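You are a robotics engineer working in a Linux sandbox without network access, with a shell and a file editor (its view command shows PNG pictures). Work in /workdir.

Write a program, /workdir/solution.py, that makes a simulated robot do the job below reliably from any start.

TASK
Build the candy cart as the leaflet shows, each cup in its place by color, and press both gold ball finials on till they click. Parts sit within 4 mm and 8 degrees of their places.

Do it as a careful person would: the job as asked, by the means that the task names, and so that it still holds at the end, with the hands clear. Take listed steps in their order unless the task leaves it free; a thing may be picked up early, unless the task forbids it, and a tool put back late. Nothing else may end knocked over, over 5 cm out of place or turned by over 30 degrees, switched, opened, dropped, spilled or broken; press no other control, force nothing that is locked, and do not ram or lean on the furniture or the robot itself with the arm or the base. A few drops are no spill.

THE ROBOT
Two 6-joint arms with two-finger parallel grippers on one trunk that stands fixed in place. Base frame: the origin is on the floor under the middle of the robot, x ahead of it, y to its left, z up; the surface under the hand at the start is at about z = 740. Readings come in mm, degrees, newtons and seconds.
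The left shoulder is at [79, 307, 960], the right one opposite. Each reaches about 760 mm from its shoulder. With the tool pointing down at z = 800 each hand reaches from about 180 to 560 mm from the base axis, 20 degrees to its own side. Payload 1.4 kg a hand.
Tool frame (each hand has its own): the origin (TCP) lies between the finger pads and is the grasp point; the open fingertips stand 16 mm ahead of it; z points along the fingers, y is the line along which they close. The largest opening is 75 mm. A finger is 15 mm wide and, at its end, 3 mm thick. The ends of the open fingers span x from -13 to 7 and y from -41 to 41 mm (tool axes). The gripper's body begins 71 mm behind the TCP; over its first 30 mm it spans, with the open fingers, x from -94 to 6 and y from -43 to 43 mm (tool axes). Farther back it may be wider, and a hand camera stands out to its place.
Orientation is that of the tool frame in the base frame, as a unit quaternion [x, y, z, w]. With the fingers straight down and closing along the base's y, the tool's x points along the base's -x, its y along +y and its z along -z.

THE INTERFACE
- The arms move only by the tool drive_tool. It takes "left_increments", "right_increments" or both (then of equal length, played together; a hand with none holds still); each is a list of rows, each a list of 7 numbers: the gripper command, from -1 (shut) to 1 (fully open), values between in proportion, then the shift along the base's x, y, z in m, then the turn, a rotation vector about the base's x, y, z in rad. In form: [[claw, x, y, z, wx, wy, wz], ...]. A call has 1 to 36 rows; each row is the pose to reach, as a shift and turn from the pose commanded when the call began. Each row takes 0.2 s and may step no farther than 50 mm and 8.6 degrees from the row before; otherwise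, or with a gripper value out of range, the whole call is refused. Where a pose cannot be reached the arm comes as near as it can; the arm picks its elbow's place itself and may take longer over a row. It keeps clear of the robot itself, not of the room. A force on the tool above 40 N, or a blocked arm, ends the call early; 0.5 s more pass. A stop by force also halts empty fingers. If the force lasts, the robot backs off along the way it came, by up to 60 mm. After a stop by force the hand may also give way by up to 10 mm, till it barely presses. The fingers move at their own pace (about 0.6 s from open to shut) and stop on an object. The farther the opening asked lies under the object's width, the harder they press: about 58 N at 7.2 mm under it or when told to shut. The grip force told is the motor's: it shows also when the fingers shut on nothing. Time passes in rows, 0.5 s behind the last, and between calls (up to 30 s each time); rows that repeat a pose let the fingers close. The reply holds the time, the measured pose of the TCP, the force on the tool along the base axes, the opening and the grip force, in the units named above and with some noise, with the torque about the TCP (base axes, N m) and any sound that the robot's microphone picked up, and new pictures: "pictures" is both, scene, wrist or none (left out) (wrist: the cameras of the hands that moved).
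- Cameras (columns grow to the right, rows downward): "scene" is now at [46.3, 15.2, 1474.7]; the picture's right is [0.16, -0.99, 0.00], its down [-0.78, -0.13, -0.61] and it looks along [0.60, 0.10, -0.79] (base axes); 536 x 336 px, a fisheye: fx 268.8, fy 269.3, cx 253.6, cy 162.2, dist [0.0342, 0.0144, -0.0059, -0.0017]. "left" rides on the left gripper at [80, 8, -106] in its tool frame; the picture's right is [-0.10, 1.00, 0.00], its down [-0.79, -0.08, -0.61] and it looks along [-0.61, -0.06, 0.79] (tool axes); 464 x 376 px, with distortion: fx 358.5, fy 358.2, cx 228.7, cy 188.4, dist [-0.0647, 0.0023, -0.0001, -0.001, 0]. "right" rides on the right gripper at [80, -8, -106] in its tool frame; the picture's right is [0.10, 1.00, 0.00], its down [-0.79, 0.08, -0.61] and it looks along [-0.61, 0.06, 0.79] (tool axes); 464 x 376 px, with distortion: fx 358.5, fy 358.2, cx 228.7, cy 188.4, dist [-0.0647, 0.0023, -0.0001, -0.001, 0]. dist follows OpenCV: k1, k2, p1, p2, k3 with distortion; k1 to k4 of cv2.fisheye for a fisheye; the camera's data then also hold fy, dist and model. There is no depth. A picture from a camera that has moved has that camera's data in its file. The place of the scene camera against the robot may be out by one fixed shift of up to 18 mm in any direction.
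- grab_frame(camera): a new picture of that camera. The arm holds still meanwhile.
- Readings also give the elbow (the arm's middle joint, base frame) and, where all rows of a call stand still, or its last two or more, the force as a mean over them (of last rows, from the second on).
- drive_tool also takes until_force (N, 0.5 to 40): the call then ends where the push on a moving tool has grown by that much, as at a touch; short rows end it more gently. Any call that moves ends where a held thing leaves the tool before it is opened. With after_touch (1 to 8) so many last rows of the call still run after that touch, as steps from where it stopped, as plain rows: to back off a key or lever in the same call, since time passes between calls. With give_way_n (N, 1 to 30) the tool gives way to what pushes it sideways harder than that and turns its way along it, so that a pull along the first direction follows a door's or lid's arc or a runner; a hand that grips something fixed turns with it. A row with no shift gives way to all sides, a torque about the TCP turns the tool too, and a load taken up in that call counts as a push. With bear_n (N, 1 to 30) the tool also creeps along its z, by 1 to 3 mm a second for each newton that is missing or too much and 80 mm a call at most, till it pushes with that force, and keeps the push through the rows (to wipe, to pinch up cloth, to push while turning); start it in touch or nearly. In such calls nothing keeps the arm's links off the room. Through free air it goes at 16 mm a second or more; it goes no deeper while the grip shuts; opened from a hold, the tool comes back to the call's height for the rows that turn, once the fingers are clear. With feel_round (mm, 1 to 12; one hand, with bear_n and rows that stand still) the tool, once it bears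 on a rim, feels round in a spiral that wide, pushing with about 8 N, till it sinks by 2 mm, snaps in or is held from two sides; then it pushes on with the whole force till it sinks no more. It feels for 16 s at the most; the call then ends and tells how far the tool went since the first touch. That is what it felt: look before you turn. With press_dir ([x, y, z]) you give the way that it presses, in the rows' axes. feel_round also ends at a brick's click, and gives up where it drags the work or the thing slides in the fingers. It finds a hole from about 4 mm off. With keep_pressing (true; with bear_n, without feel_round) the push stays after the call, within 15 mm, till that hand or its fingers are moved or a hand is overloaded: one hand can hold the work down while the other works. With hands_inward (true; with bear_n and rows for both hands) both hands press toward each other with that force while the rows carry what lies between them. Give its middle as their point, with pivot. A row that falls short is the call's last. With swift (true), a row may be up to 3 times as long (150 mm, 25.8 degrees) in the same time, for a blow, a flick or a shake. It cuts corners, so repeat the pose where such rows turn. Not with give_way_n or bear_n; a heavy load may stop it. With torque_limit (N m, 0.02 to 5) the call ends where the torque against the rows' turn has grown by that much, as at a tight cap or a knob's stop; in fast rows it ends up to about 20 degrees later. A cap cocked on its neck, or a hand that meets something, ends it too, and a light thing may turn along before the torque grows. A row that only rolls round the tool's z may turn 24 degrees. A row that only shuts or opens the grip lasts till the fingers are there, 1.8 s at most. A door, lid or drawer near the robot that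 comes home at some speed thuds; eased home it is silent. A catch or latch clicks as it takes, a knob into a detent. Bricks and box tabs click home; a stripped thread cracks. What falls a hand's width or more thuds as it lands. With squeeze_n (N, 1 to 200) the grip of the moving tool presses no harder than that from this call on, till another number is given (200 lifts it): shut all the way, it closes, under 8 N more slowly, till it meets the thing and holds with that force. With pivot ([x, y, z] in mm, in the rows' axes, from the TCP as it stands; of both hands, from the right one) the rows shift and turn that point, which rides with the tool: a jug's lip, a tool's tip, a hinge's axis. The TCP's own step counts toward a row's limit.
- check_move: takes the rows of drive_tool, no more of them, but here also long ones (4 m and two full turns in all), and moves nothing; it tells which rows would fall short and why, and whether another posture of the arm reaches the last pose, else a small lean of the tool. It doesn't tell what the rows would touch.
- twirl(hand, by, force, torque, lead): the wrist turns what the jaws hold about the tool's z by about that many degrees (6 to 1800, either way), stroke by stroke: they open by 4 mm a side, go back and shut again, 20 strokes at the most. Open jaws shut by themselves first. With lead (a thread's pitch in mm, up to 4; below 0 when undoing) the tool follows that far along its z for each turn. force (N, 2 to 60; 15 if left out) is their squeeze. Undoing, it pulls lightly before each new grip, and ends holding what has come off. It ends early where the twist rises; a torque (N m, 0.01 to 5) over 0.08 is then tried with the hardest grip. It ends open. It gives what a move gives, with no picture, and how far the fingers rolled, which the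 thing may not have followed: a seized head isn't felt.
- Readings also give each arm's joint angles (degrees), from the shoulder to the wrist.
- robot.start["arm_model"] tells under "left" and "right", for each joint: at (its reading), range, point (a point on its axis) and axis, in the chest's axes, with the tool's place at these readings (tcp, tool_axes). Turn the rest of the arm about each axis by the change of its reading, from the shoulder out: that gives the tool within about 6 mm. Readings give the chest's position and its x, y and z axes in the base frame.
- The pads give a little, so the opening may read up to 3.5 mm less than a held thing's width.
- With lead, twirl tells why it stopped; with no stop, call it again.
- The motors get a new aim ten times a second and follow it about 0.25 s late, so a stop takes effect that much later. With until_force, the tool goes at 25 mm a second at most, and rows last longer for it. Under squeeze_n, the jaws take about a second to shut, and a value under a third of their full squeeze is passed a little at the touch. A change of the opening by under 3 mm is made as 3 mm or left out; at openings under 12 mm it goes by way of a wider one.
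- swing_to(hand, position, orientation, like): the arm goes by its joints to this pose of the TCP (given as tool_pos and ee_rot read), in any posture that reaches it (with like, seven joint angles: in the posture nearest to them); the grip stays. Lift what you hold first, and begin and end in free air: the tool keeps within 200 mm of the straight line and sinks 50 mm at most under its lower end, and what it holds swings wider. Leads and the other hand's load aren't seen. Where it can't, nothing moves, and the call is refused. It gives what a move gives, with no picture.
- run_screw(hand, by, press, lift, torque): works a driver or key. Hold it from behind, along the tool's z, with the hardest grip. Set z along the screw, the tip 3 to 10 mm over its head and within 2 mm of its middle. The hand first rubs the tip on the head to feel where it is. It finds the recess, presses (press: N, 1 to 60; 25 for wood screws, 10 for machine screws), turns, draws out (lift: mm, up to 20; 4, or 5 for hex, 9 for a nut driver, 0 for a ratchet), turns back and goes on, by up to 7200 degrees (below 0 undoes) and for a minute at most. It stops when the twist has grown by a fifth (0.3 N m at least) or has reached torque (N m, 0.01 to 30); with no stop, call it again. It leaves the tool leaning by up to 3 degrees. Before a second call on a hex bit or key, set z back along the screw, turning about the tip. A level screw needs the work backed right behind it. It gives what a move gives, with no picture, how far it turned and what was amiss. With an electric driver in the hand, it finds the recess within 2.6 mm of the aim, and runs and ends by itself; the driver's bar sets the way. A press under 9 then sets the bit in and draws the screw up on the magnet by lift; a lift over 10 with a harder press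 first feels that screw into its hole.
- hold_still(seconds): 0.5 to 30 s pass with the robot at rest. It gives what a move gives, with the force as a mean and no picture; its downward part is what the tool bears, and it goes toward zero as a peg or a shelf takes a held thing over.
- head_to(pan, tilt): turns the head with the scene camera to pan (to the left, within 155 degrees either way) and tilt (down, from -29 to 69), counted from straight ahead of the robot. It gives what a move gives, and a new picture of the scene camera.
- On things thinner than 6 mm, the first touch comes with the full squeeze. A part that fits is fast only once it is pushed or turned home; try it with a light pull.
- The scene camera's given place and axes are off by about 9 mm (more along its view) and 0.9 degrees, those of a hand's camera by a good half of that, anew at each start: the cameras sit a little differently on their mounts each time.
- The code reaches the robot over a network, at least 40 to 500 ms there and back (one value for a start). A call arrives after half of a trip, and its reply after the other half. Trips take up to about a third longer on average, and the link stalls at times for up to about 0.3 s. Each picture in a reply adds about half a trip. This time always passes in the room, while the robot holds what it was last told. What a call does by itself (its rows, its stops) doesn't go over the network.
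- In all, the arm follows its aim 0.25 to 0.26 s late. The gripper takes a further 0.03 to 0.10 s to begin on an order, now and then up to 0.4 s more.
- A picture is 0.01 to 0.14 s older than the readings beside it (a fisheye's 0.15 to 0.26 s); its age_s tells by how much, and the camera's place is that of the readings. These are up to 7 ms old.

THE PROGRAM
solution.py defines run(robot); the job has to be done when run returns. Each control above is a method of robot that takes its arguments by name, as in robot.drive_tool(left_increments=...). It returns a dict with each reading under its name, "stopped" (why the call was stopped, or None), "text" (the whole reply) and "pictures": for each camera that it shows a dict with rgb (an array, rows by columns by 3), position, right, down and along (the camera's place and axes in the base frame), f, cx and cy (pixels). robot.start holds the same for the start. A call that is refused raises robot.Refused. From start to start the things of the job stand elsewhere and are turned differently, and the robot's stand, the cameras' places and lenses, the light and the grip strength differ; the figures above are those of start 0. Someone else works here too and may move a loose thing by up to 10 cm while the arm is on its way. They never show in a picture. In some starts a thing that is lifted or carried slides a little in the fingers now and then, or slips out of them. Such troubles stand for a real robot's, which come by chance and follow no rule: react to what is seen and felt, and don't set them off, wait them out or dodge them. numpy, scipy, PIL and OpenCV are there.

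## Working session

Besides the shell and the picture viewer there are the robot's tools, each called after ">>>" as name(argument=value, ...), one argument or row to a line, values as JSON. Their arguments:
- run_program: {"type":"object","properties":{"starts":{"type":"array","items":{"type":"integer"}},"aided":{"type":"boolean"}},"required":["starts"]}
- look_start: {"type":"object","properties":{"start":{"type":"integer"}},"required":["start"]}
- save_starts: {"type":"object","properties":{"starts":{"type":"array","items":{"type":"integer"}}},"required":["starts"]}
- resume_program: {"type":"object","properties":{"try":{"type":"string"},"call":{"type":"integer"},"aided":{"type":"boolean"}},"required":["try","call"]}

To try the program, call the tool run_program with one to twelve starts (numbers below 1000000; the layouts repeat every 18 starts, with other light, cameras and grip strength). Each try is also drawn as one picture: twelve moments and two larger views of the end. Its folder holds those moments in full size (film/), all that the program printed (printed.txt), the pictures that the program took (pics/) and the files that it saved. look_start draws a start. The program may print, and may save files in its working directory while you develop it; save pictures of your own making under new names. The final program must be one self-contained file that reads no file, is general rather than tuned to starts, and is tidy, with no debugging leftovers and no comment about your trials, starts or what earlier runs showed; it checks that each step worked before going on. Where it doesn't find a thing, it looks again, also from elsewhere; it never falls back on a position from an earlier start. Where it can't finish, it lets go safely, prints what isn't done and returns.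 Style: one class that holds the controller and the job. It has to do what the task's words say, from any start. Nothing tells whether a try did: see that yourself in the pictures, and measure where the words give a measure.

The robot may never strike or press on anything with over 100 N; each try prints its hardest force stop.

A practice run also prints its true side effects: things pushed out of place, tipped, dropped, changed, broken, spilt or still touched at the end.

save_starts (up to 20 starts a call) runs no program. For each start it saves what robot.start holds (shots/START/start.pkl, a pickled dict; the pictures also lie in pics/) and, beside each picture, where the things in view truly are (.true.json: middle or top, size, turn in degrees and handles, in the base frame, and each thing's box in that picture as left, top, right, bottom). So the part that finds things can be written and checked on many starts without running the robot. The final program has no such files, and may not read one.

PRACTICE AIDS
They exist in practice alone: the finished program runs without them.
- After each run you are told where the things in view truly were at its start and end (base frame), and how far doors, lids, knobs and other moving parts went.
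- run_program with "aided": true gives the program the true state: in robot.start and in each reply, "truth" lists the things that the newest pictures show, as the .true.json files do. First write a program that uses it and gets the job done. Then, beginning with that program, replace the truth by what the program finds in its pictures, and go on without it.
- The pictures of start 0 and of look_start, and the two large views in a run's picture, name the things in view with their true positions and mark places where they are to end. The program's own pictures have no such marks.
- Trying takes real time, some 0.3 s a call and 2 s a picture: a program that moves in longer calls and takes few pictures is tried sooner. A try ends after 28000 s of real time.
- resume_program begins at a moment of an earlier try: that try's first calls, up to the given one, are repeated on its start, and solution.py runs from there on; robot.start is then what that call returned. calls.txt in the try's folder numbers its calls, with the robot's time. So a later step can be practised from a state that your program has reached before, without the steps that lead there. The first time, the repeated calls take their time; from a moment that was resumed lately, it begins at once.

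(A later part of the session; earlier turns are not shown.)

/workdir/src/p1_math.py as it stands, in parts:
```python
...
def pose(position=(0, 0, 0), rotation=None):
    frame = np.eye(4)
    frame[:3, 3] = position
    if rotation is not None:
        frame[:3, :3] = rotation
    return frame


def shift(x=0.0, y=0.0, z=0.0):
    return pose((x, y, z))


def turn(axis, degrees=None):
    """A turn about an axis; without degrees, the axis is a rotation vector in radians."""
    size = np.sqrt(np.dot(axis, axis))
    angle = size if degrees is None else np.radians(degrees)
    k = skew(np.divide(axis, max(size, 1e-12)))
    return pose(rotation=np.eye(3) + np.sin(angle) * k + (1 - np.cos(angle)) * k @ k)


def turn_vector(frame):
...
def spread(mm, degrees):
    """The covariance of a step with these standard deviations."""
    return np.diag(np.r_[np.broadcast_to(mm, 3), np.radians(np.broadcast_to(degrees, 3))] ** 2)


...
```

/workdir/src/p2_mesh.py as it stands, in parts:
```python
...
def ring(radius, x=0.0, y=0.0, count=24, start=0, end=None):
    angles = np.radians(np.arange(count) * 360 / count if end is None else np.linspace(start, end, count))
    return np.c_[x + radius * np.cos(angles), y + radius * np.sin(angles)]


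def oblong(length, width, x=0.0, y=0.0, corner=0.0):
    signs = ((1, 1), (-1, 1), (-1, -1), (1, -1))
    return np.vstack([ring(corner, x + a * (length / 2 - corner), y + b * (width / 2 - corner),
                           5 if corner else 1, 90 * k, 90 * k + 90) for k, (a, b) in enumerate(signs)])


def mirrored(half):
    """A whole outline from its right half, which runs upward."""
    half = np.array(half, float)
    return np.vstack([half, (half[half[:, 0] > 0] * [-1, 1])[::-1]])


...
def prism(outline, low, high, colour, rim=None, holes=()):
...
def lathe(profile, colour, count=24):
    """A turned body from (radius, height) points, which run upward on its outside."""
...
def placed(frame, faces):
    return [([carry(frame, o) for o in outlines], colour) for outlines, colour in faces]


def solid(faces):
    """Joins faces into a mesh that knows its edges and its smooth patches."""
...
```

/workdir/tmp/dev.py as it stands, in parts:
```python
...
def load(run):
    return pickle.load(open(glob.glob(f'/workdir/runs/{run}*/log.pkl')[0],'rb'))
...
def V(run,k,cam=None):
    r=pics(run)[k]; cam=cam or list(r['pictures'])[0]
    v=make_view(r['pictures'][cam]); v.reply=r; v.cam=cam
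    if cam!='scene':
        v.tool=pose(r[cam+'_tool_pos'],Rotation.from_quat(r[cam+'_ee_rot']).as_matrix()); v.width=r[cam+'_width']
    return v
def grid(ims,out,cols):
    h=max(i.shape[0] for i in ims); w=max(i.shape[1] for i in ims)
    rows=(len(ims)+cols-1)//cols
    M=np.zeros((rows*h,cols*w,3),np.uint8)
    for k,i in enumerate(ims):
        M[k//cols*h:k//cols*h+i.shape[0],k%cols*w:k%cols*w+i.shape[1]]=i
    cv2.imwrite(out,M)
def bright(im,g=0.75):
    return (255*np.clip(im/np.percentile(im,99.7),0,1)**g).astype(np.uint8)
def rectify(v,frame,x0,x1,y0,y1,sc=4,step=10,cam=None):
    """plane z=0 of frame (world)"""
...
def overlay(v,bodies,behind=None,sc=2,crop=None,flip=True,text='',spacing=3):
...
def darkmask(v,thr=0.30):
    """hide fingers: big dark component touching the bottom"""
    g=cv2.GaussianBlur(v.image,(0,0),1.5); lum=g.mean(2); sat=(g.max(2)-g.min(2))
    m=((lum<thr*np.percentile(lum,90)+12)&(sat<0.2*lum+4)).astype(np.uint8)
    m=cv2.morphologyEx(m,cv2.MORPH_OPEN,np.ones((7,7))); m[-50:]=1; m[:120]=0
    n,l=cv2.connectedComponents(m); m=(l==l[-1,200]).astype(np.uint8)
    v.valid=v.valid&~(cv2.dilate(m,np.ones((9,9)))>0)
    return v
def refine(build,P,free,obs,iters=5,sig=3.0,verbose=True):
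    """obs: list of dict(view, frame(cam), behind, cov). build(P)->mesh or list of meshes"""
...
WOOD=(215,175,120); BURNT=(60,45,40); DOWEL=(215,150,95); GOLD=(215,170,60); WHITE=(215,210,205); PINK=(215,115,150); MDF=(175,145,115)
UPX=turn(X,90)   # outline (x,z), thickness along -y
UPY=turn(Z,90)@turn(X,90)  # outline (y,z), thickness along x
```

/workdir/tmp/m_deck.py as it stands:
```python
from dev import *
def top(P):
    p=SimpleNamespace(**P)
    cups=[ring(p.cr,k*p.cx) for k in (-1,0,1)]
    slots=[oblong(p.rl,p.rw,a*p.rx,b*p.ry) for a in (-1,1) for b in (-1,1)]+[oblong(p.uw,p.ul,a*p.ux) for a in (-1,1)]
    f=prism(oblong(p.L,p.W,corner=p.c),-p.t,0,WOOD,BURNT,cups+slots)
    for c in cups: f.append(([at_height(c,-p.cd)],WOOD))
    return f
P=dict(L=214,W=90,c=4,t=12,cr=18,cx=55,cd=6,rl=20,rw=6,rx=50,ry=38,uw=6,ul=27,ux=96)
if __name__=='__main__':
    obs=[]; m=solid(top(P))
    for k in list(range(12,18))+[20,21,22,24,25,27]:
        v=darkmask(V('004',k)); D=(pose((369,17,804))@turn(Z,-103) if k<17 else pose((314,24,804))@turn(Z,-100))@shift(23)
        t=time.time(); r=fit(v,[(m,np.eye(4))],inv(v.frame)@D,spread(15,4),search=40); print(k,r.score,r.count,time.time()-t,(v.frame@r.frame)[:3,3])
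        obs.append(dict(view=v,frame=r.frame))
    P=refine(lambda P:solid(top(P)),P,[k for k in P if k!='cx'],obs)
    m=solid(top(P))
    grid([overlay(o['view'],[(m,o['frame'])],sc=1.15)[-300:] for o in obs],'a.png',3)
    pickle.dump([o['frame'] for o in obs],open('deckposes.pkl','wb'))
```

View /workdir/tmp/a.png

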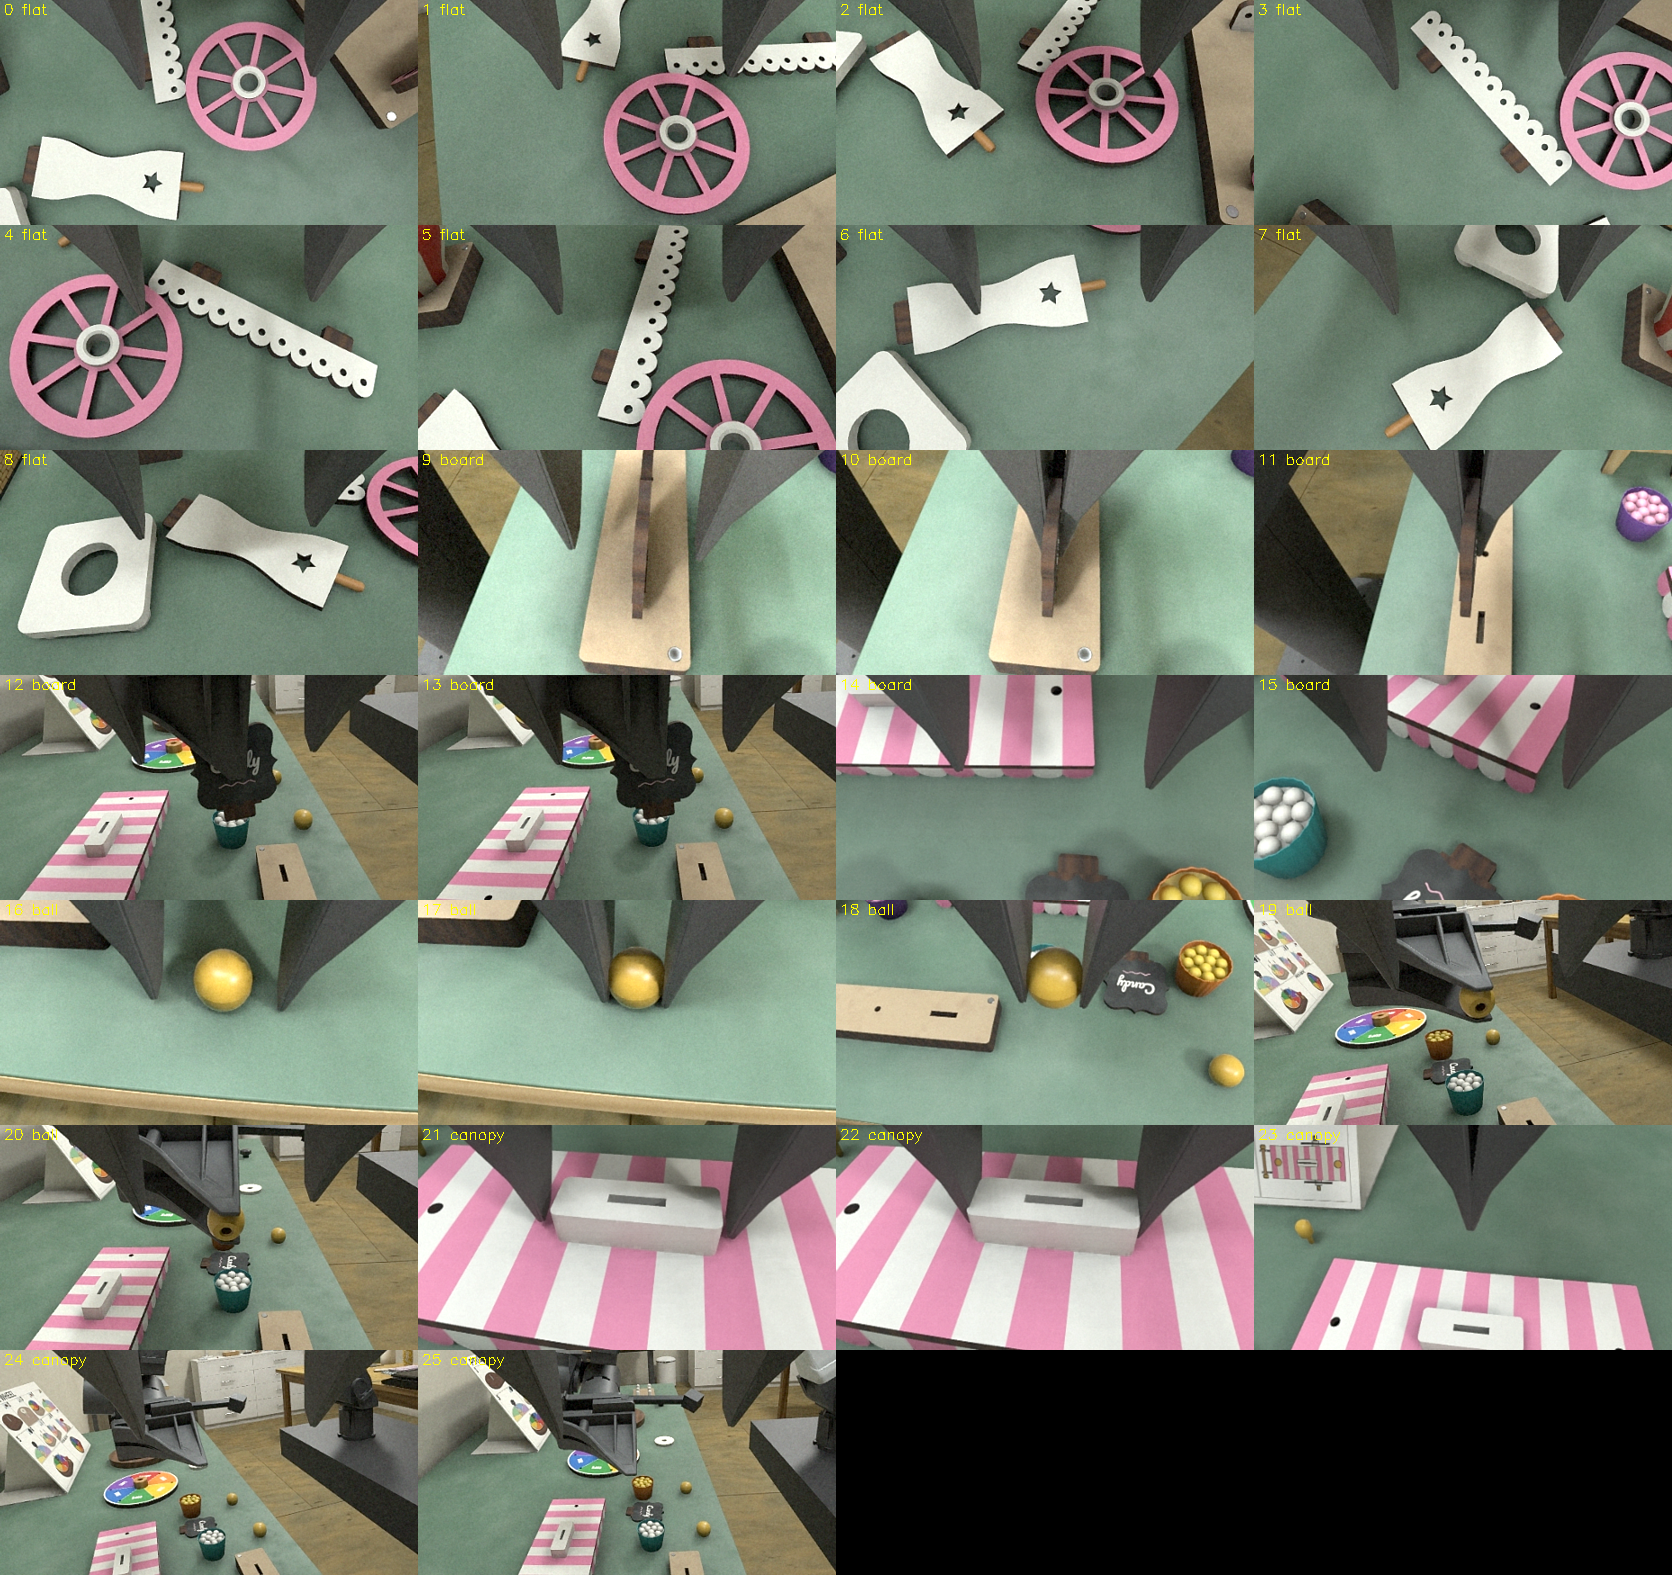

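```bash
cd /workdir/tmp; cat > t.py <<'E'
from m_deck import *
P.update(L=218.5,W=98.1,c=4.9,t=11.7,cr=18.9,cd=5.7,rl=20.4,rw=5.9,rx=48.94,ry=39.65,uw=5.8,ul=28.6,ux=96.7)
m=solid(top(P)); F=pickle.load(open('deckposes.pkl','rb'))
def get(run,k,D,cam=None):
    v=darkmask(V(run,k,cam)); best=None
    for a in (-3,0,3):
        r=fit(v,[(m,np.eye(4))],inv(v.frame)@D@turn(Z,a),spread(15,4),search=40)
        r=fit(v,[(m,np.eye(4))],r.frame,spread(15,4),search=4)
        if best is None or r.score>best.score: best=r
    print(run,k,round(best.score,2),best.count,(v.frame@best.frame)[:3,3],np.degrees(turn_vector(v.frame@best.frame@inv(D))))
    F[run,k]=best.frame
    return v,best.frame
C=pose((500,157,806))@turn(Z,-90)@shift(22)
o={}
for k in (0,1,2,3,9,10): o[k]=get('007',k,C)
pickle.dump(F,open('deckposes.pkl','wb'))
ims=[rectify(o[0][0],shift(0,-36)@UPX,-165,-55,-75,35,4.5,cam=o[0][1]),
rectify(o[3][0],shift(0,-36)@UPX,-165,-55,-75,35,4.5,cam=o[3][1]),
rectify(o[1][0],shift(0,-45)@UPX,0,110,-75,35,4.5,cam=o[1][1]),
rectify(o[9][0],shift(92,0)@UPY,-55,55,-75,30,4.5,cam=o[9][1]),
rectify(o[10][0],shift(92,0)@UPY,-55,55,-75,30,4.5,cam=o[10][1]),
rectify(o[9][0],shift(30,0)@UPY,-90,20,-75,30,4.5,cam=o[9][1]),
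]
grid(ims,'a.png',3)
E
python3 t.py
```

```text
007 0 0.77 549 [505.44 129.75 784.17] [ 0.22  4.35 -0.22]
007 1 0.78 603 [504.96 133.4  784.45] [ 0.86  4.23 -0.35]
007 2 0.76 695 [497.46 130.25 786.72] [-0.22  4.83  0.01]
007 3 0.74 475 [501.04 121.31 795.97] [-1.69  4.28  0.15]
007 9 0.79 437 [500.96 131.39 801.6 ] [-0.85 -0.03 -1.34]
007 10 0.8 447 [505.17 128.86 797.11] [-1.6   0.15 -1.07]
```

View /workdir/tmp/a.png

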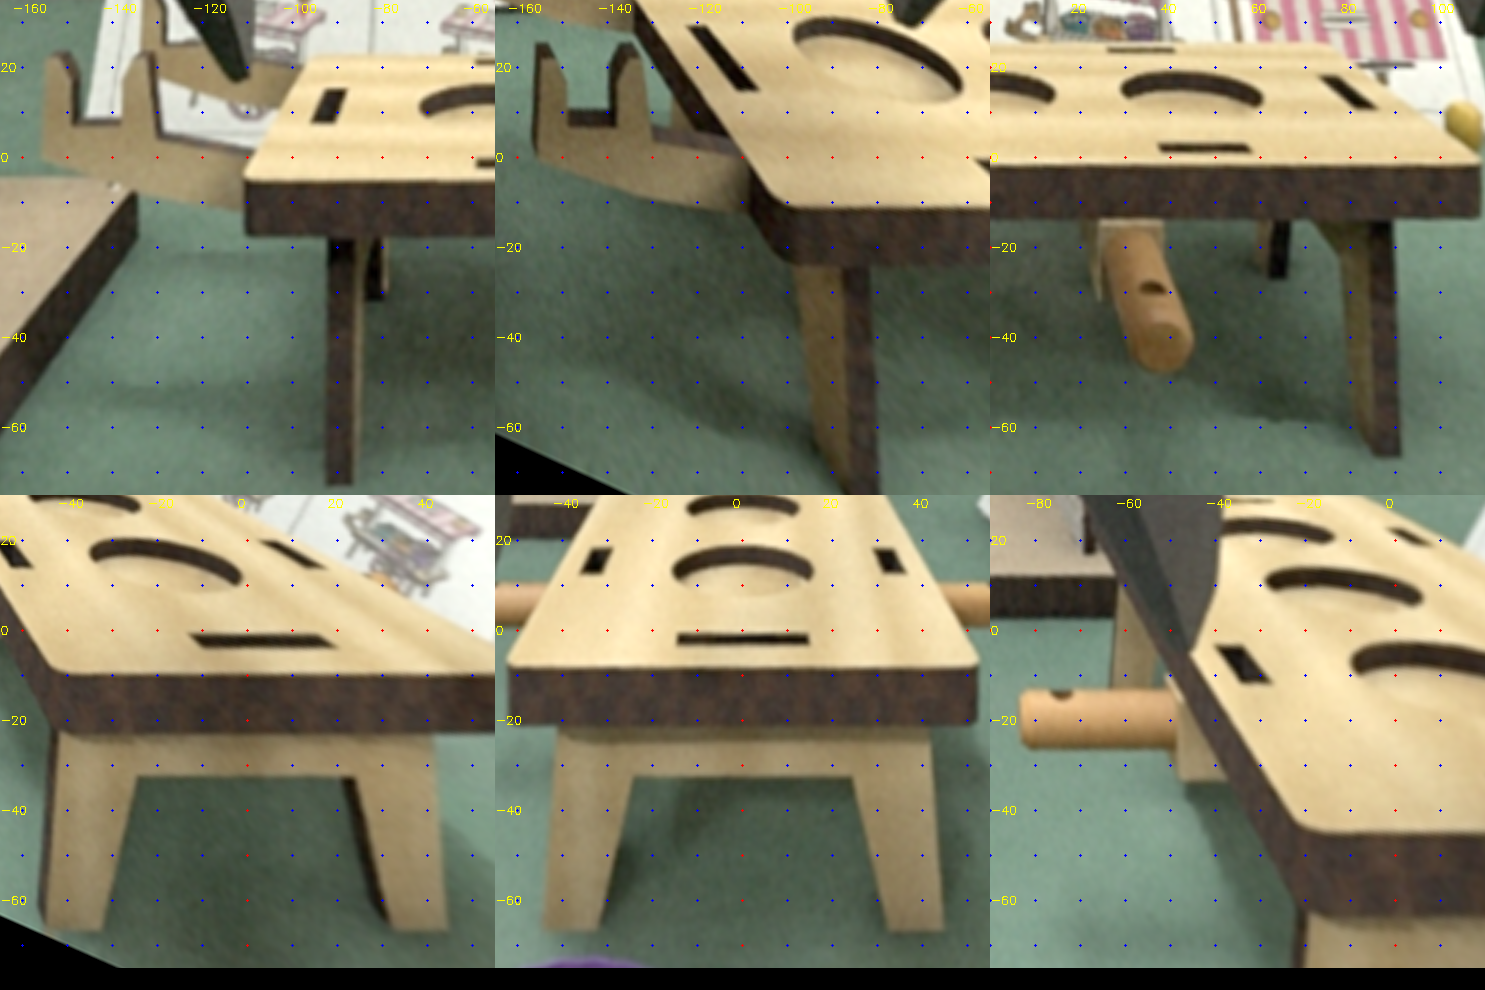

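```bash
cd /workdir/tmp; cat > m_deck2.py <<'E'
from m_deck import *
P=dict(L=214.5,W=96.3,c=4.8,t=11.6,cr=18.6,cx=54,cd=5.6,rl=20,rw=5.8,rx=48,ry=39,uw=5.8,ul=28,ux=95,
 H=65,lx=87,lt=6,lo=44,lo2=40,li=32,li2=24,lz=-32,
 ax=30,az=-20,ar=6.5,al=82,ac=1.2,px=73,pr=2.7,bw=7,bl=48,bz=-32,
 hy=33,ht=6,h0=-152,h0z=-0.5,h1=-130,h1z=-9.5,h2z=-12,h3z=-1,h4=-127.5,h4z=4.5,h5=-128.5,h5z=16,h6=-130.5,h7=-133,h8=-135.5,h8z=16,nz=7,h9=-146,h10=-148.5,h11=-151,tz=22)
def deck(P):
    p=SimpleNamespace(**P); f=top(P)
    leg=[(-p.lo,-p.H),(-p.li,-p.H),(-p.li2,p.lz),(p.li2,p.lz),(p.li,-p.H),(p.lo,-p.H),(p.lo2,-p.t),(-p.lo2,-p.t)]
    hook=[(p.h0,p.h0z),(p.h1,p.h1z),(-p.L/2,p.h2z),(-p.L/2,p.h3z),(p.h4,p.h4z),(p.h5,p.h5z),(p.h6,p.tz),(p.h7,p.tz),(p.h8,p.h8z),(p.h8,p.nz),(p.h9,p.nz),(p.h9,p.h8z),(p.h10,p.tz),(p.h11,p.tz)]
    for s in (-1,1):
        f+=placed(shift(s*p.lx)@UPY,prism(leg,-p.lt/2,p.lt/2,WOOD,BURNT))
        f+=placed(shift(0,s*p.hy)@UPX,prism(hook,-p.ht/2,p.ht/2,WOOD,BURNT))
        a=np.radians(np.arange(16)*22.5); x=p.pr*np.cos(a)
        f.append(([np.c_[p.ax+x,s*p.px+p.pr*np.sin(a),np.full(16,p.az+p.ar+0.1)]],(40,25,15)))
    f+=placed(shift(p.ax,0,p.az)@UPX,lathe([(0,-p.al),(p.ar-p.ac,-p.al),(p.ar,-p.al+p.ac),(p.ar,-p.bl),(p.ar,p.bl),(p.ar,p.al-p.ac),(p.ar-p.ac,p.al),(0,p.al)],DOWEL))
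    f+=prism(oblong(2*p.bw,2*p.bl,p.ax),p.bz,-p.t-0.1,WOOD)
    return solid(f)
if __name__=='__main__':
    F=pickle.load(open('deckposes.pkl','rb')); obs=[]
    for (run,k),T in F.items():
        if (run,k) in (('006',27),('006',15),('006',31),('006',30),('006',14)): continue
        T=T.copy(); T[:3,3]*=54/55
        obs.append(dict(view=darkmask(V(run,k,'left' if run=='006' else None)),frame=T,key=(run,k)))
    P=refine(deck,P,[k for k in P if k!='cx'],obs,iters=6,sig=1.5)
    pickle.dump(P,open('P_deck.pkl','wb')); pickle.dump({o['key']:o['frame'] for o in obs},open('deckposes2.pkl','wb'))
    m=deck(P)
    grid([overlay(o['view'],[(m,o['frame'])],sc=1.7)[-420:] for o in obs if o['key'] in (('007',0),('007',3),('007',9),('004',22),('004',19),('004',21))],'a.png',2)
E
time python3 m_deck2.py
```

```text
scores [0.76 0.81 0.76 0.76 0.8  0.78 0.78 0.69 0.67 0.78 0.49 0.38 0.63 0.67 0.8  0.78 0.74 0.8  0.8  0.71 0.76 0.78 0.75 0.75 0.79 0.81]
L=214.37(0.11) W=96.33(0.07) c=4.73(0.13) t=11.72(0.03) cr=18.54(0.02) cd=5.65(0.03) rl=20.03(0.08) rw=5.81(0.04) rx=48.01(0.05) ry=38.97(0.04) uw=5.82(0.05) ul=28.13(0.10) ux=94.96(0.05) H=65.85(0.09) lx=87.03(0.05) lt=5.90(0.05) lo=44.01(0.07) lo2=39.95(0.09) li=31.87(0.09) li2=23.89(0.09) lz=-32.14(0.08) ax=30.11(0.05) az=-19.27(0.05) ar=5.88(0.02) al=82.25(0.08) ac=0.97(0.06) px=73.06(0.09) pr=2.42(0.05) bw=6.76(0.09) bl=48.03(0.07) bz=-29.28(0.14) hy=32.99(0.04) ht=5.94(0.04) h0=-153.01(0.12) h0z=0.08(0.12) h1=-129.90(0.72) h1z=-8.06(0.21) h2z=-12.01(0.12) h3z=0.13(0.07) h4=-127.95(0.12) h4z=4.12(0.09) h5=-129.23(0.21) h5z=15.92(1.49) h6=-129.93(0.11) h7=-132.95(0.12) h8=-135.57(0.10) h8z=17.18(0.24) nz=7.16(0.07) h9=-146.46(0.10) h10=-149.06(0.13) h11=-152.16(0.11) tz=22.20(0.07)
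real	0m10.034s
user	0m14.248s
sys	0m0.290s
```

View /workdir/tmp/a.png

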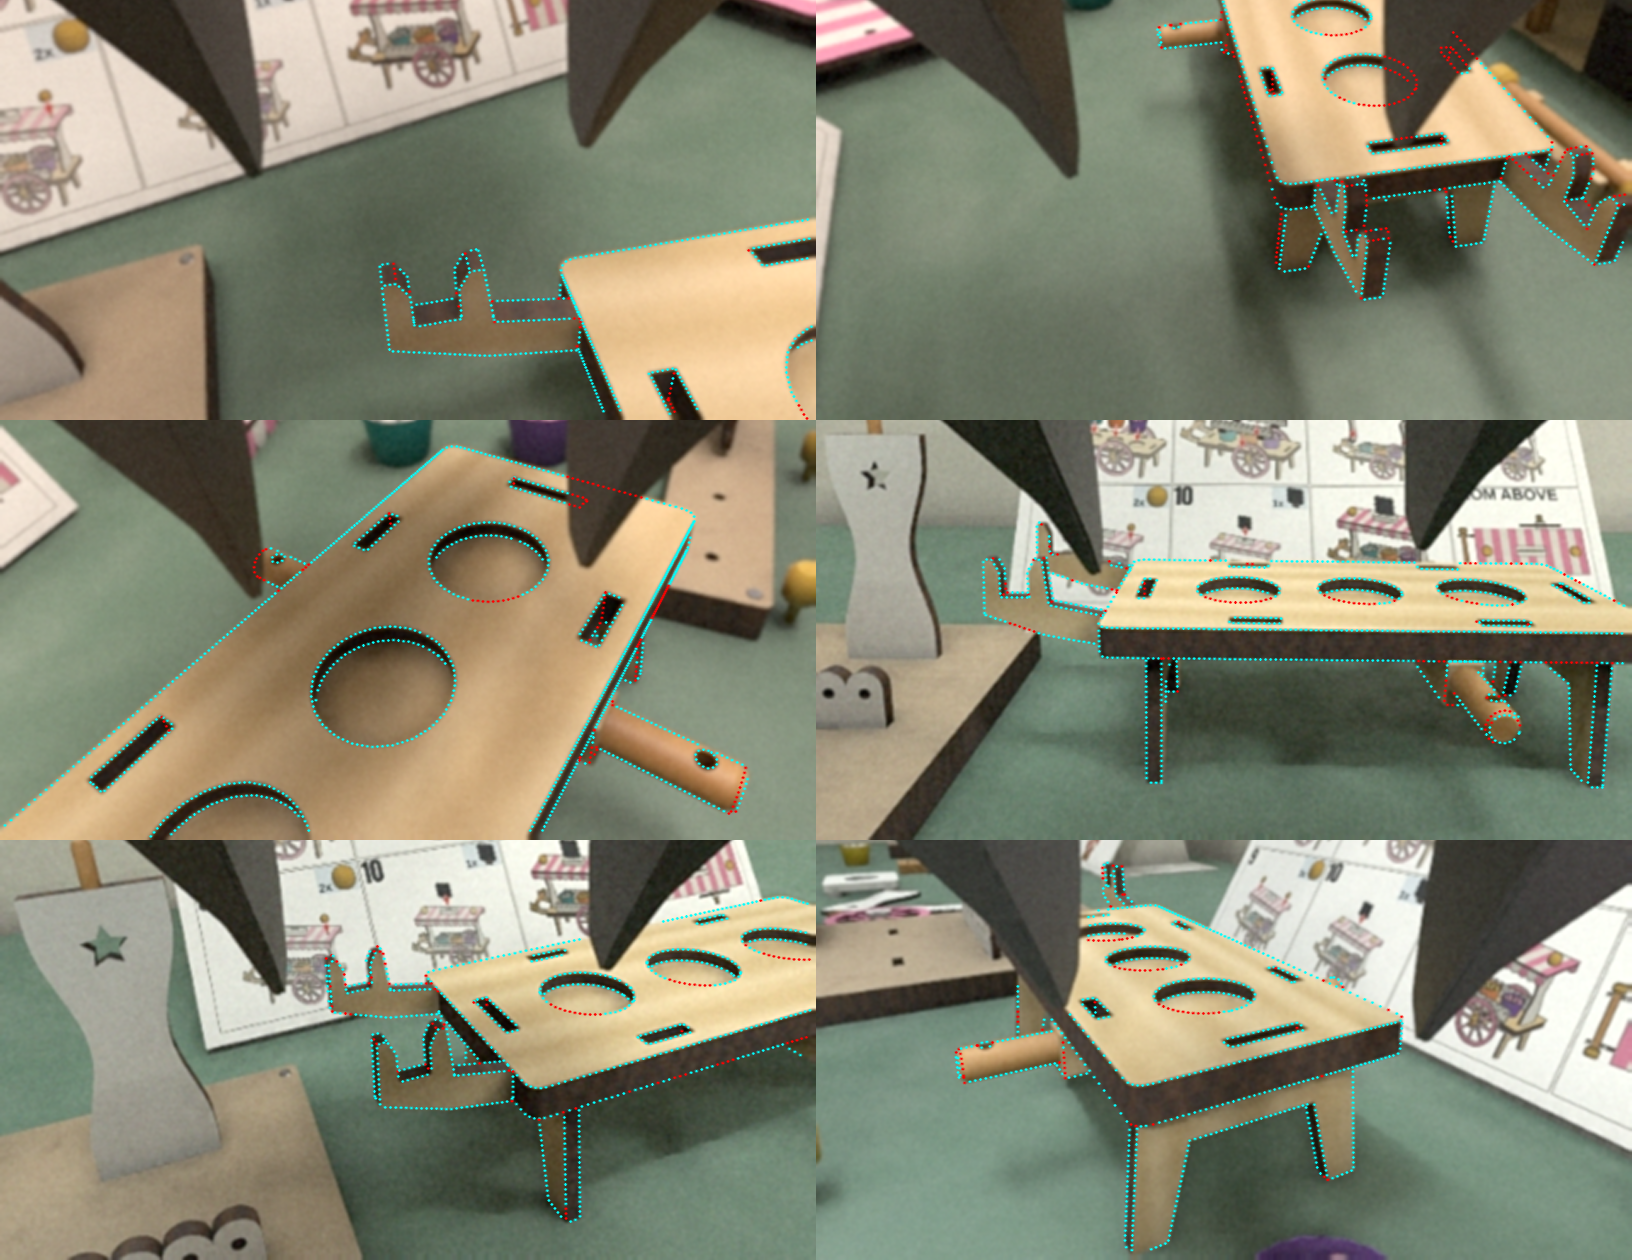

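```bash
cd /workdir/tmp; cat > t.py <<'E'
from dev import *
from scipy.optimize import least_squares
def show(run,k,x0,x1,y0,y1,sc):
    v=V(run,k); im=np.ascontiguousarray(cv2.resize(bright(v.image[y0:y1,x0:x1],0.8),None,fx=sc,fy=sc,interpolation=cv2.INTER_CUBIC)[...,::-1])
    for x in range(-(-x0//20)*20,x1,20):
        cv2.putText(im,str(x),(int((x-x0+.5)*sc)-10,12),0,0.4,(0,255,255),1)
        for y in range(-(-y0//20)*20,y1,20): cv2.circle(im,(int((x-x0+.5)*sc),int((y-y0+.5)*sc)),1,(255,0,0),-1)
    for y in range(-(-y0//20)*20,y1,20): cv2.putText(im,str(y),(0,int((y-y0+.5)*sc)+4),0,0.4,(0,255,255),1)
    return im
if __name__=='__main__':
    grid([show('008',4,30,480,30,240,3.6),show('008',0,80,480,0,240,3.6)],'a.png',1)
E
python3 t.py; cp t.py zoom.py
```

```text
(no output)
```

View /workdir/tmp/a.png

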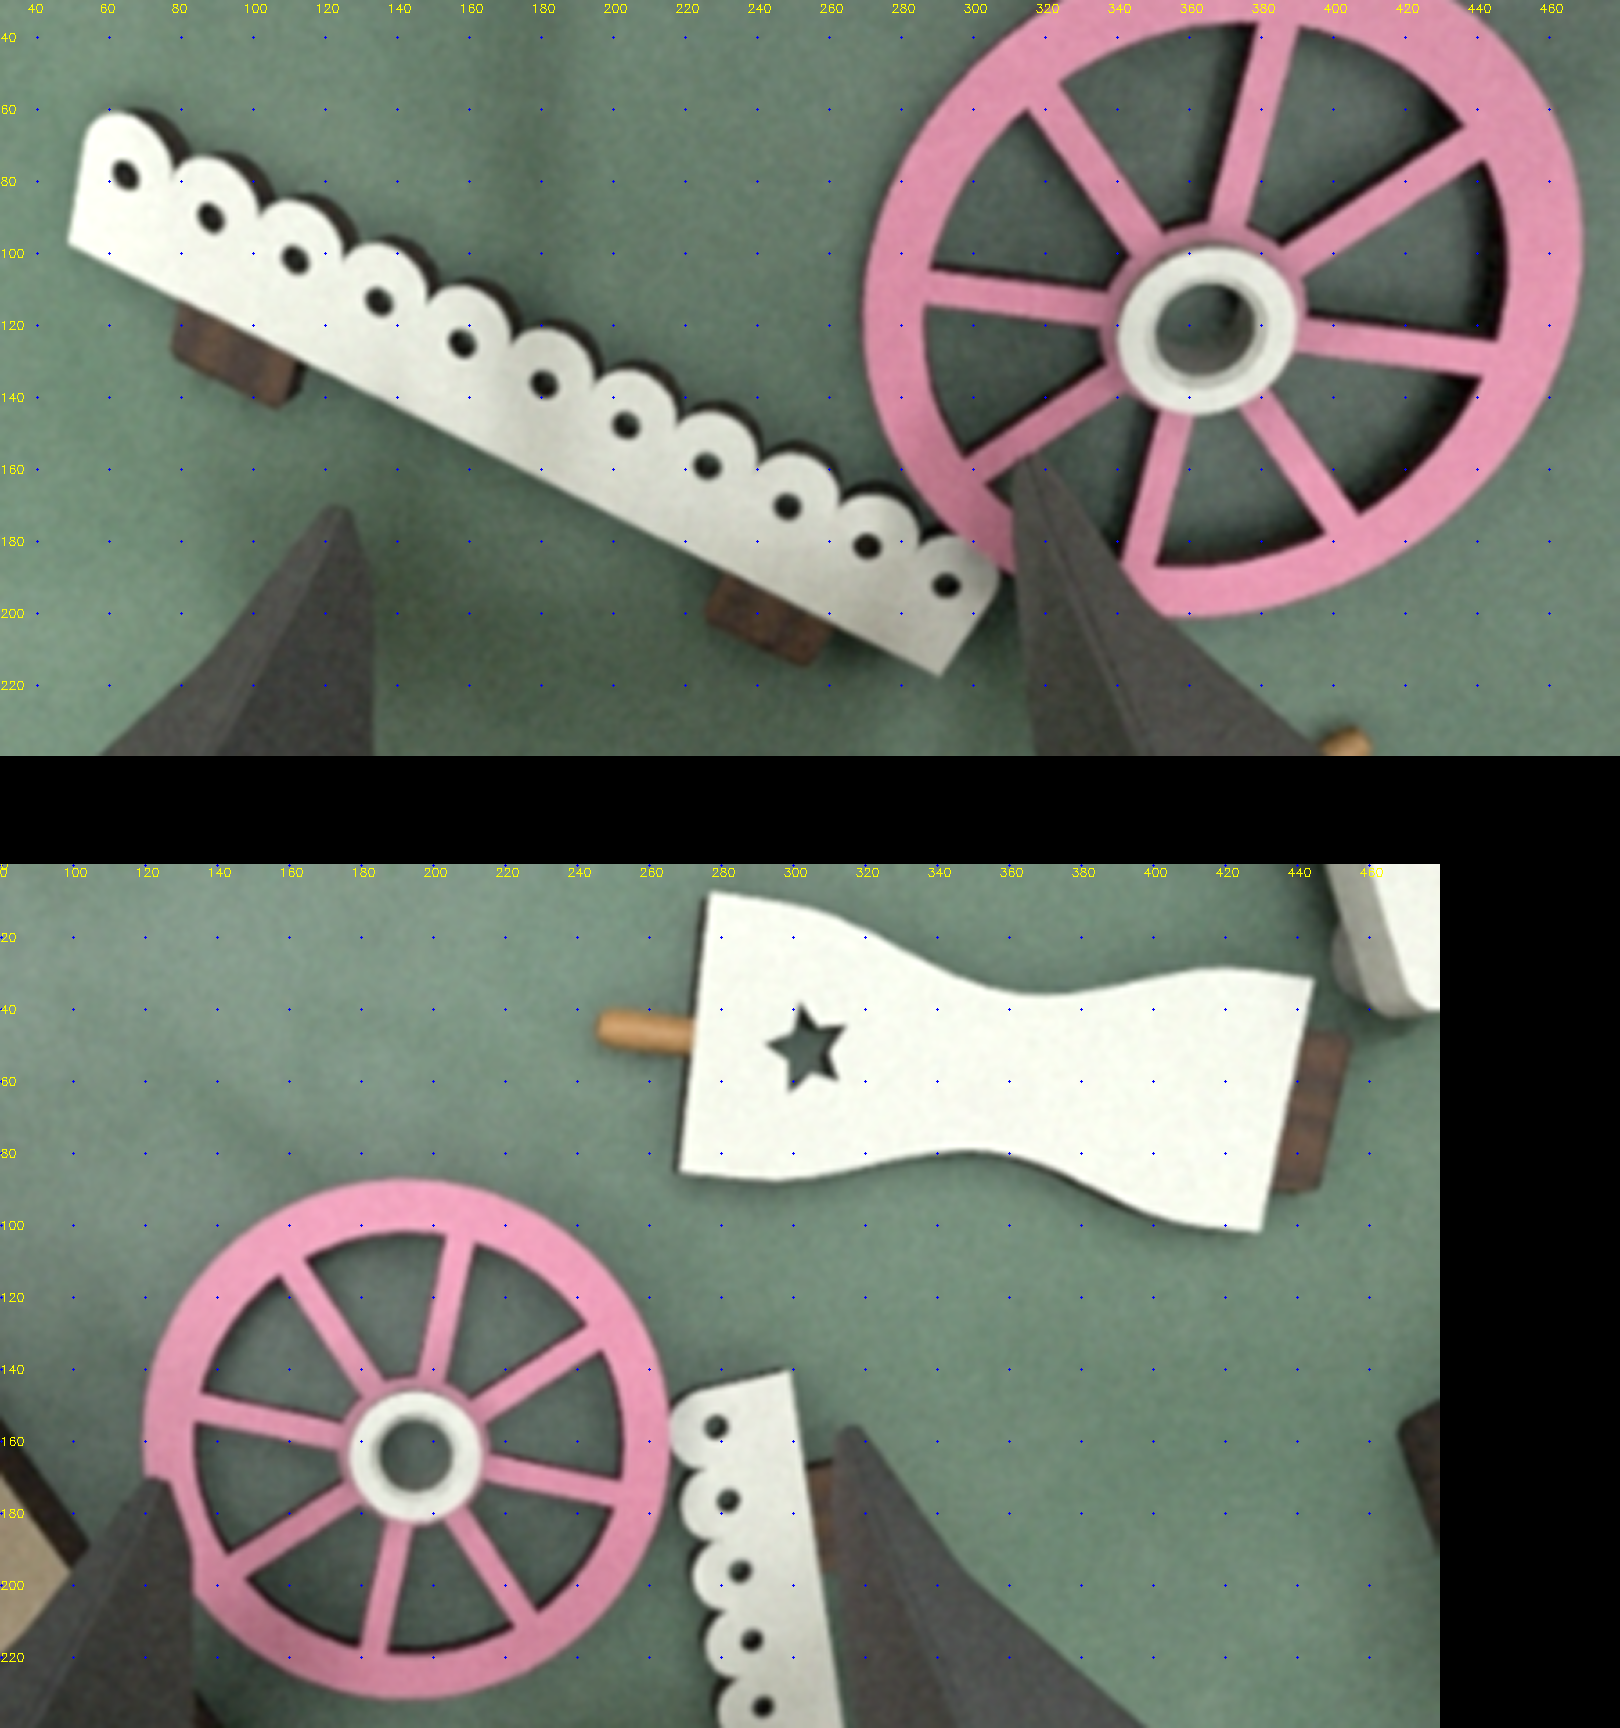

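```bash
cd /workdir/tmp; cat > m_parts.py <<'E'
from dev import *
def pnp(v,P3,uv):
    K=np.array([[v.f,0,v.centre[0]],[0,v.f,v.centre[1]],[0,0,1]])
    ok,r,t=cv2.solvePnP(np.array(P3,float),np.array(uv,float),K,None,flags=cv2.SOLVEPNP_SQPNP)
    return pose(t.ravel())@turn(r.ravel())
TAB=(85,60,45)
def tab(w,d,c,t,x=0): return placed(shift(x)@UPX,prism(mirrored([(w/2-c,-d),(w/2,-d+c),(w/2,-0.05)]),-t/2,t/2,TAB))
PR=dict(pitch=14,r=7,zc=17,hz=15,hr=2.2,t=6,tw=19.5,td=10,tc=1.2,tt=5.4,tx=48)
def rail(P):
    p=SimpleNamespace(**P)
    o=[(-5.5*p.pitch,0),(5.5*p.pitch,0)]
    for k in range(5,-6,-1):
        a=np.radians(np.linspace(0,180,9))[:9 if k==-5 else 8]; o+=list(np.c_[k*p.pitch+p.pitch/2*np.cos(a),p.zc+p.r*np.sin(a)])
    f=placed(UPX,prism(o,-p.t/2,p.t/2,WHITE,BURNT,[ring(p.hr,k*p.pitch,p.hz,12) for k in range(-5,6)]))
    return solid(f+tab(p.tw,p.td,p.tc,p.tt,p.tx)+tab(p.tw,p.td,p.tc,p.tt,-p.tx))
PU=dict(h=112,t=6,tw=27.5,td=11,tc=1.2,tt=5.4,pr=3,ph=17,pc=1,sz=92,sR=7.5,sr=3.2,**{f'w{i}':w for i,w in enumerate([22,21.7,20.5,18,15,13.3,13,14.5,17.5,20.5,21.7,22,22])})
def upright(P):
    p=SimpleNamespace(**P)
    o=mirrored([(P[f'w{i}'],p.h*i/12) for i in range(13)])
    a=np.radians(90+36*np.arange(10)); r=np.where(np.arange(10)%2,p.sr,p.sR)
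    f=placed(UPX,prism(o,-p.t/2,p.t/2,WHITE,BURNT,[np.c_[r*np.cos(a),p.sz+r*np.sin(a)]]))
    f+=lathe([(p.pr,p.h+0.05),(p.pr,p.h+p.ph-p.pc),(p.pr-p.pc,p.h+p.ph),(0,p.h+p.ph)],DOWEL,16)
    return solid(f+tab(p.tw,p.td,p.tc,p.tt))
PW=dict(R=45,ri=36,sw=2.2,rh=13,t=6,hr=11,hl=8,br=6.4,bc=0.8,hc=0.6)
def wheel(P):
    p=SimpleNamespace(**P); holes=[]
    for k in range(8):
        a,b=np.degrees(np.arcsin(p.sw/p.ri)),np.degrees(np.arcsin(p.sw/p.rh))
        holes.append(np.vstack([ring(p.ri,count=6,start=45*k+a,end=45*k+45-a),ring(p.rh,count=2,start=45*k+45-b,end=45*k+b)]))
    f=prism(ring(p.R,count=64),-p.t/2,p.t/2,PINK,BURNT,holes+[ring(9)])
    f+=lathe([(p.br,-p.hl+p.bc),(p.br+p.bc,-p.hl),(p.hr,-p.hl),(p.hr,p.hl),(p.br+p.bc,p.hl),(p.br,p.hl-p.bc),(p.br,-p.hl+p.bc)],WHITE)
    return solid(placed(UPX,f))
def track(m,W,keys,search=30,cov=spread(8,3),thr=0.45,yaws=(0,),axis=Z):
    obs=[]
    for key in keys:
        v=darkmask(V(*key)); best=None
        for a in yaws:
            r=fit(v,[(m,np.eye(4))],inv(v.frame)@W@turn(axis,a),cov,search=search); r=fit(v,[(m,np.eye(4))],r.frame,cov,search=4)
            if best is None or r.score>best.score: best=r
        print(key,round(best.score,2),best.count,end='; ')
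        if best.score>thr and best.count>40: obs.append(dict(view=v,frame=best.frame,key=key))
    print(); return obs
if __name__=='__main__':
    ims=[]
    v=V('008',4); W=v.frame@pnp(v,[(-77,-3,0),(77,-3,0),(-70,-3,15),(70,-3,15),(38,-3,0)],[(49,97.5),(291,217.5),(64.5,78),(292.5,192),(231,188)])
    obs=track(rail(PR),W,[('008',k) for k in (1,2,3,4,5)],thr=0.35)
    obs+=track(rail(PR),pose((465,405,758))@turn(Z,-90),[('005',0),('005',1)],search=40,thr=0.3)
    P=refine(rail,PR,[k for k in PR if k!='pitch'],obs,sig=1); pickle.dump(P,open('P_rail.pkl','wb'))
    ims+=[overlay(o['view'],[(rail(P),o['frame'])],sc=1.5,crop=8,text=str(o['key'])) for o in obs[-3:]]
    v=V('008',0); W=v.frame@pnp(v,[(22,-3,112),(-22,-3,112),(22,-3,0),(-22,-3,0)],[(277,7),(268,85),(444.5,31),(430,102)])
    obs=track(upright(PU),W,[('008',k) for k in (0,2,6,7,8)],thr=0.3)
    for y in (360,450): obs+=track(upright(PU),pose((530,y,758))@turn(Z,-90),[('005',2),('005',3),('005',4),('007',3)],search=45,thr=0.3)
    P=refine(upright,PU,[k for k in PU if k!='w12'],obs,sig=1.5,iters=7); pickle.dump(P,open('P_upright.pkl','wb'))
    ims+=[overlay(o['view'],[(upright(P),o['frame'])],sc=1.5,crop=8,text=str(o['key'])) for o in (obs[1],obs[3],obs[-2])]
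    a=np.radians(90-45*np.arange(8))
    v=V('008',0); W=v.frame@pnp(v,np.c_[36*np.cos(a),np.full(8,-3),36*np.sin(a)],[(207.5,104),(244.5,131),(251.5,174.5),(224.5,211),(183.5,218.5),(145,193.5),(134.5,150.5),(161,111.5)])
    obs=track(wheel(PW),W,[('008',k) for k in (0,1,2,3,4)],thr=0.3)
    obs+=track(wheel(PW),pose((345,353,791))@turn(Z,-90),[('005',1),('006',8),('006',9)],search=40,thr=0.3,yaws=(0,11,22,33),axis=Y)
    P=refine(wheel,PW,[k for k in PW if k not in('R','hc')],obs,sig=1); pickle.dump(P,open('P_wheel.pkl','wb'))
    ims+=[overlay(o['view'],[(wheel(P),o['frame'])],sc=1.8,crop=8,text=str(o['key'])) for o in obs[-3:]]
    grid(ims,'a.png',3)
E
time python3 m_parts.py
```

```text
('008', 1) 0.12 246; ('008', 2) 0.8 288; ('008', 3) 0.06 338; ('008', 4) 0.84 482; ('008', 5) 0.83 427; 
('005', 0) 0.62 190; ('005', 1) 0.58 263; 
scores [0.82 0.86 0.86 0.6  0.59]
r=6.83(0.20) zc=17.44(0.19) hz=15.16(0.08) hr=2.17(0.04) t=5.87(0.11) tw=20.02(0.17) td=10.87(0.12) tc=1.16(0.26) tt=5.56(0.24) tx=47.95(0.08)
('008', 0) 0.64 288; ('008', 2) 0.68 259; ('008', 6) 0.08 206; ('008', 7) 0.64 300; ('008', 8) 0.65 347; 
('005', 2) 0.56 193; ('005', 3) 0.58 269; ('005', 4) 0.62 245; ('007', 3) 0.52 300; 
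('005', 2) 0.7 210; ('005', 3) 0.64 216; ('005', 4) 0.73 226; ('007', 3) 0.0 0; 
scores [0.84 0.87 0.86 0.89 0.64 0.61 0.78 0.61 0.81 0.72 0.78]
h=112.17(0.58) t=5.95(0.06) tw=27.92(0.28) td=10.52(0.17) tc=1.84(0.35) tt=5.73(0.27) pr=2.85(0.03) ph=16.13(0.10) pc=0.57(0.09) sz=92.03(0.52) sR=8.04(0.18) sr=3.89(0.07) w0=22.05(0.19) w1=22.13(0.14) w2=21.57(0.13) w3=19.36(0.12) w4=16.41(0.11) w5=13.93(0.09) w6=12.93(0.09) w7=13.99(0.09) w8=16.50(0.09) w9=19.51(0.09) w10=21.63(0.09) w11=22.04(0.10)
('008', 0) 0.72 598; ('008', 1) 0.71 772; ('008', 2) 0.73 658; ('008', 3) 0.7 622; ('008', 4) 0.12 543; 
('005', 1) 0.65 552; ('006', 8) 0.72 156; ('006', 9) 0.76 197; 
scores [0.81 0.83 0.8  0.81 0.67 0.73 0.75]
ri=36.83(0.03) sw=2.28(0.02) rh=13.14(0.07) t=5.87(0.04) hr=11.09(0.04) hl=7.94(0.05) br=6.19(0.06) bc=0.33(0.07)
real	0m8.355s
user	0m8.057s
sys	0m0.379s
```

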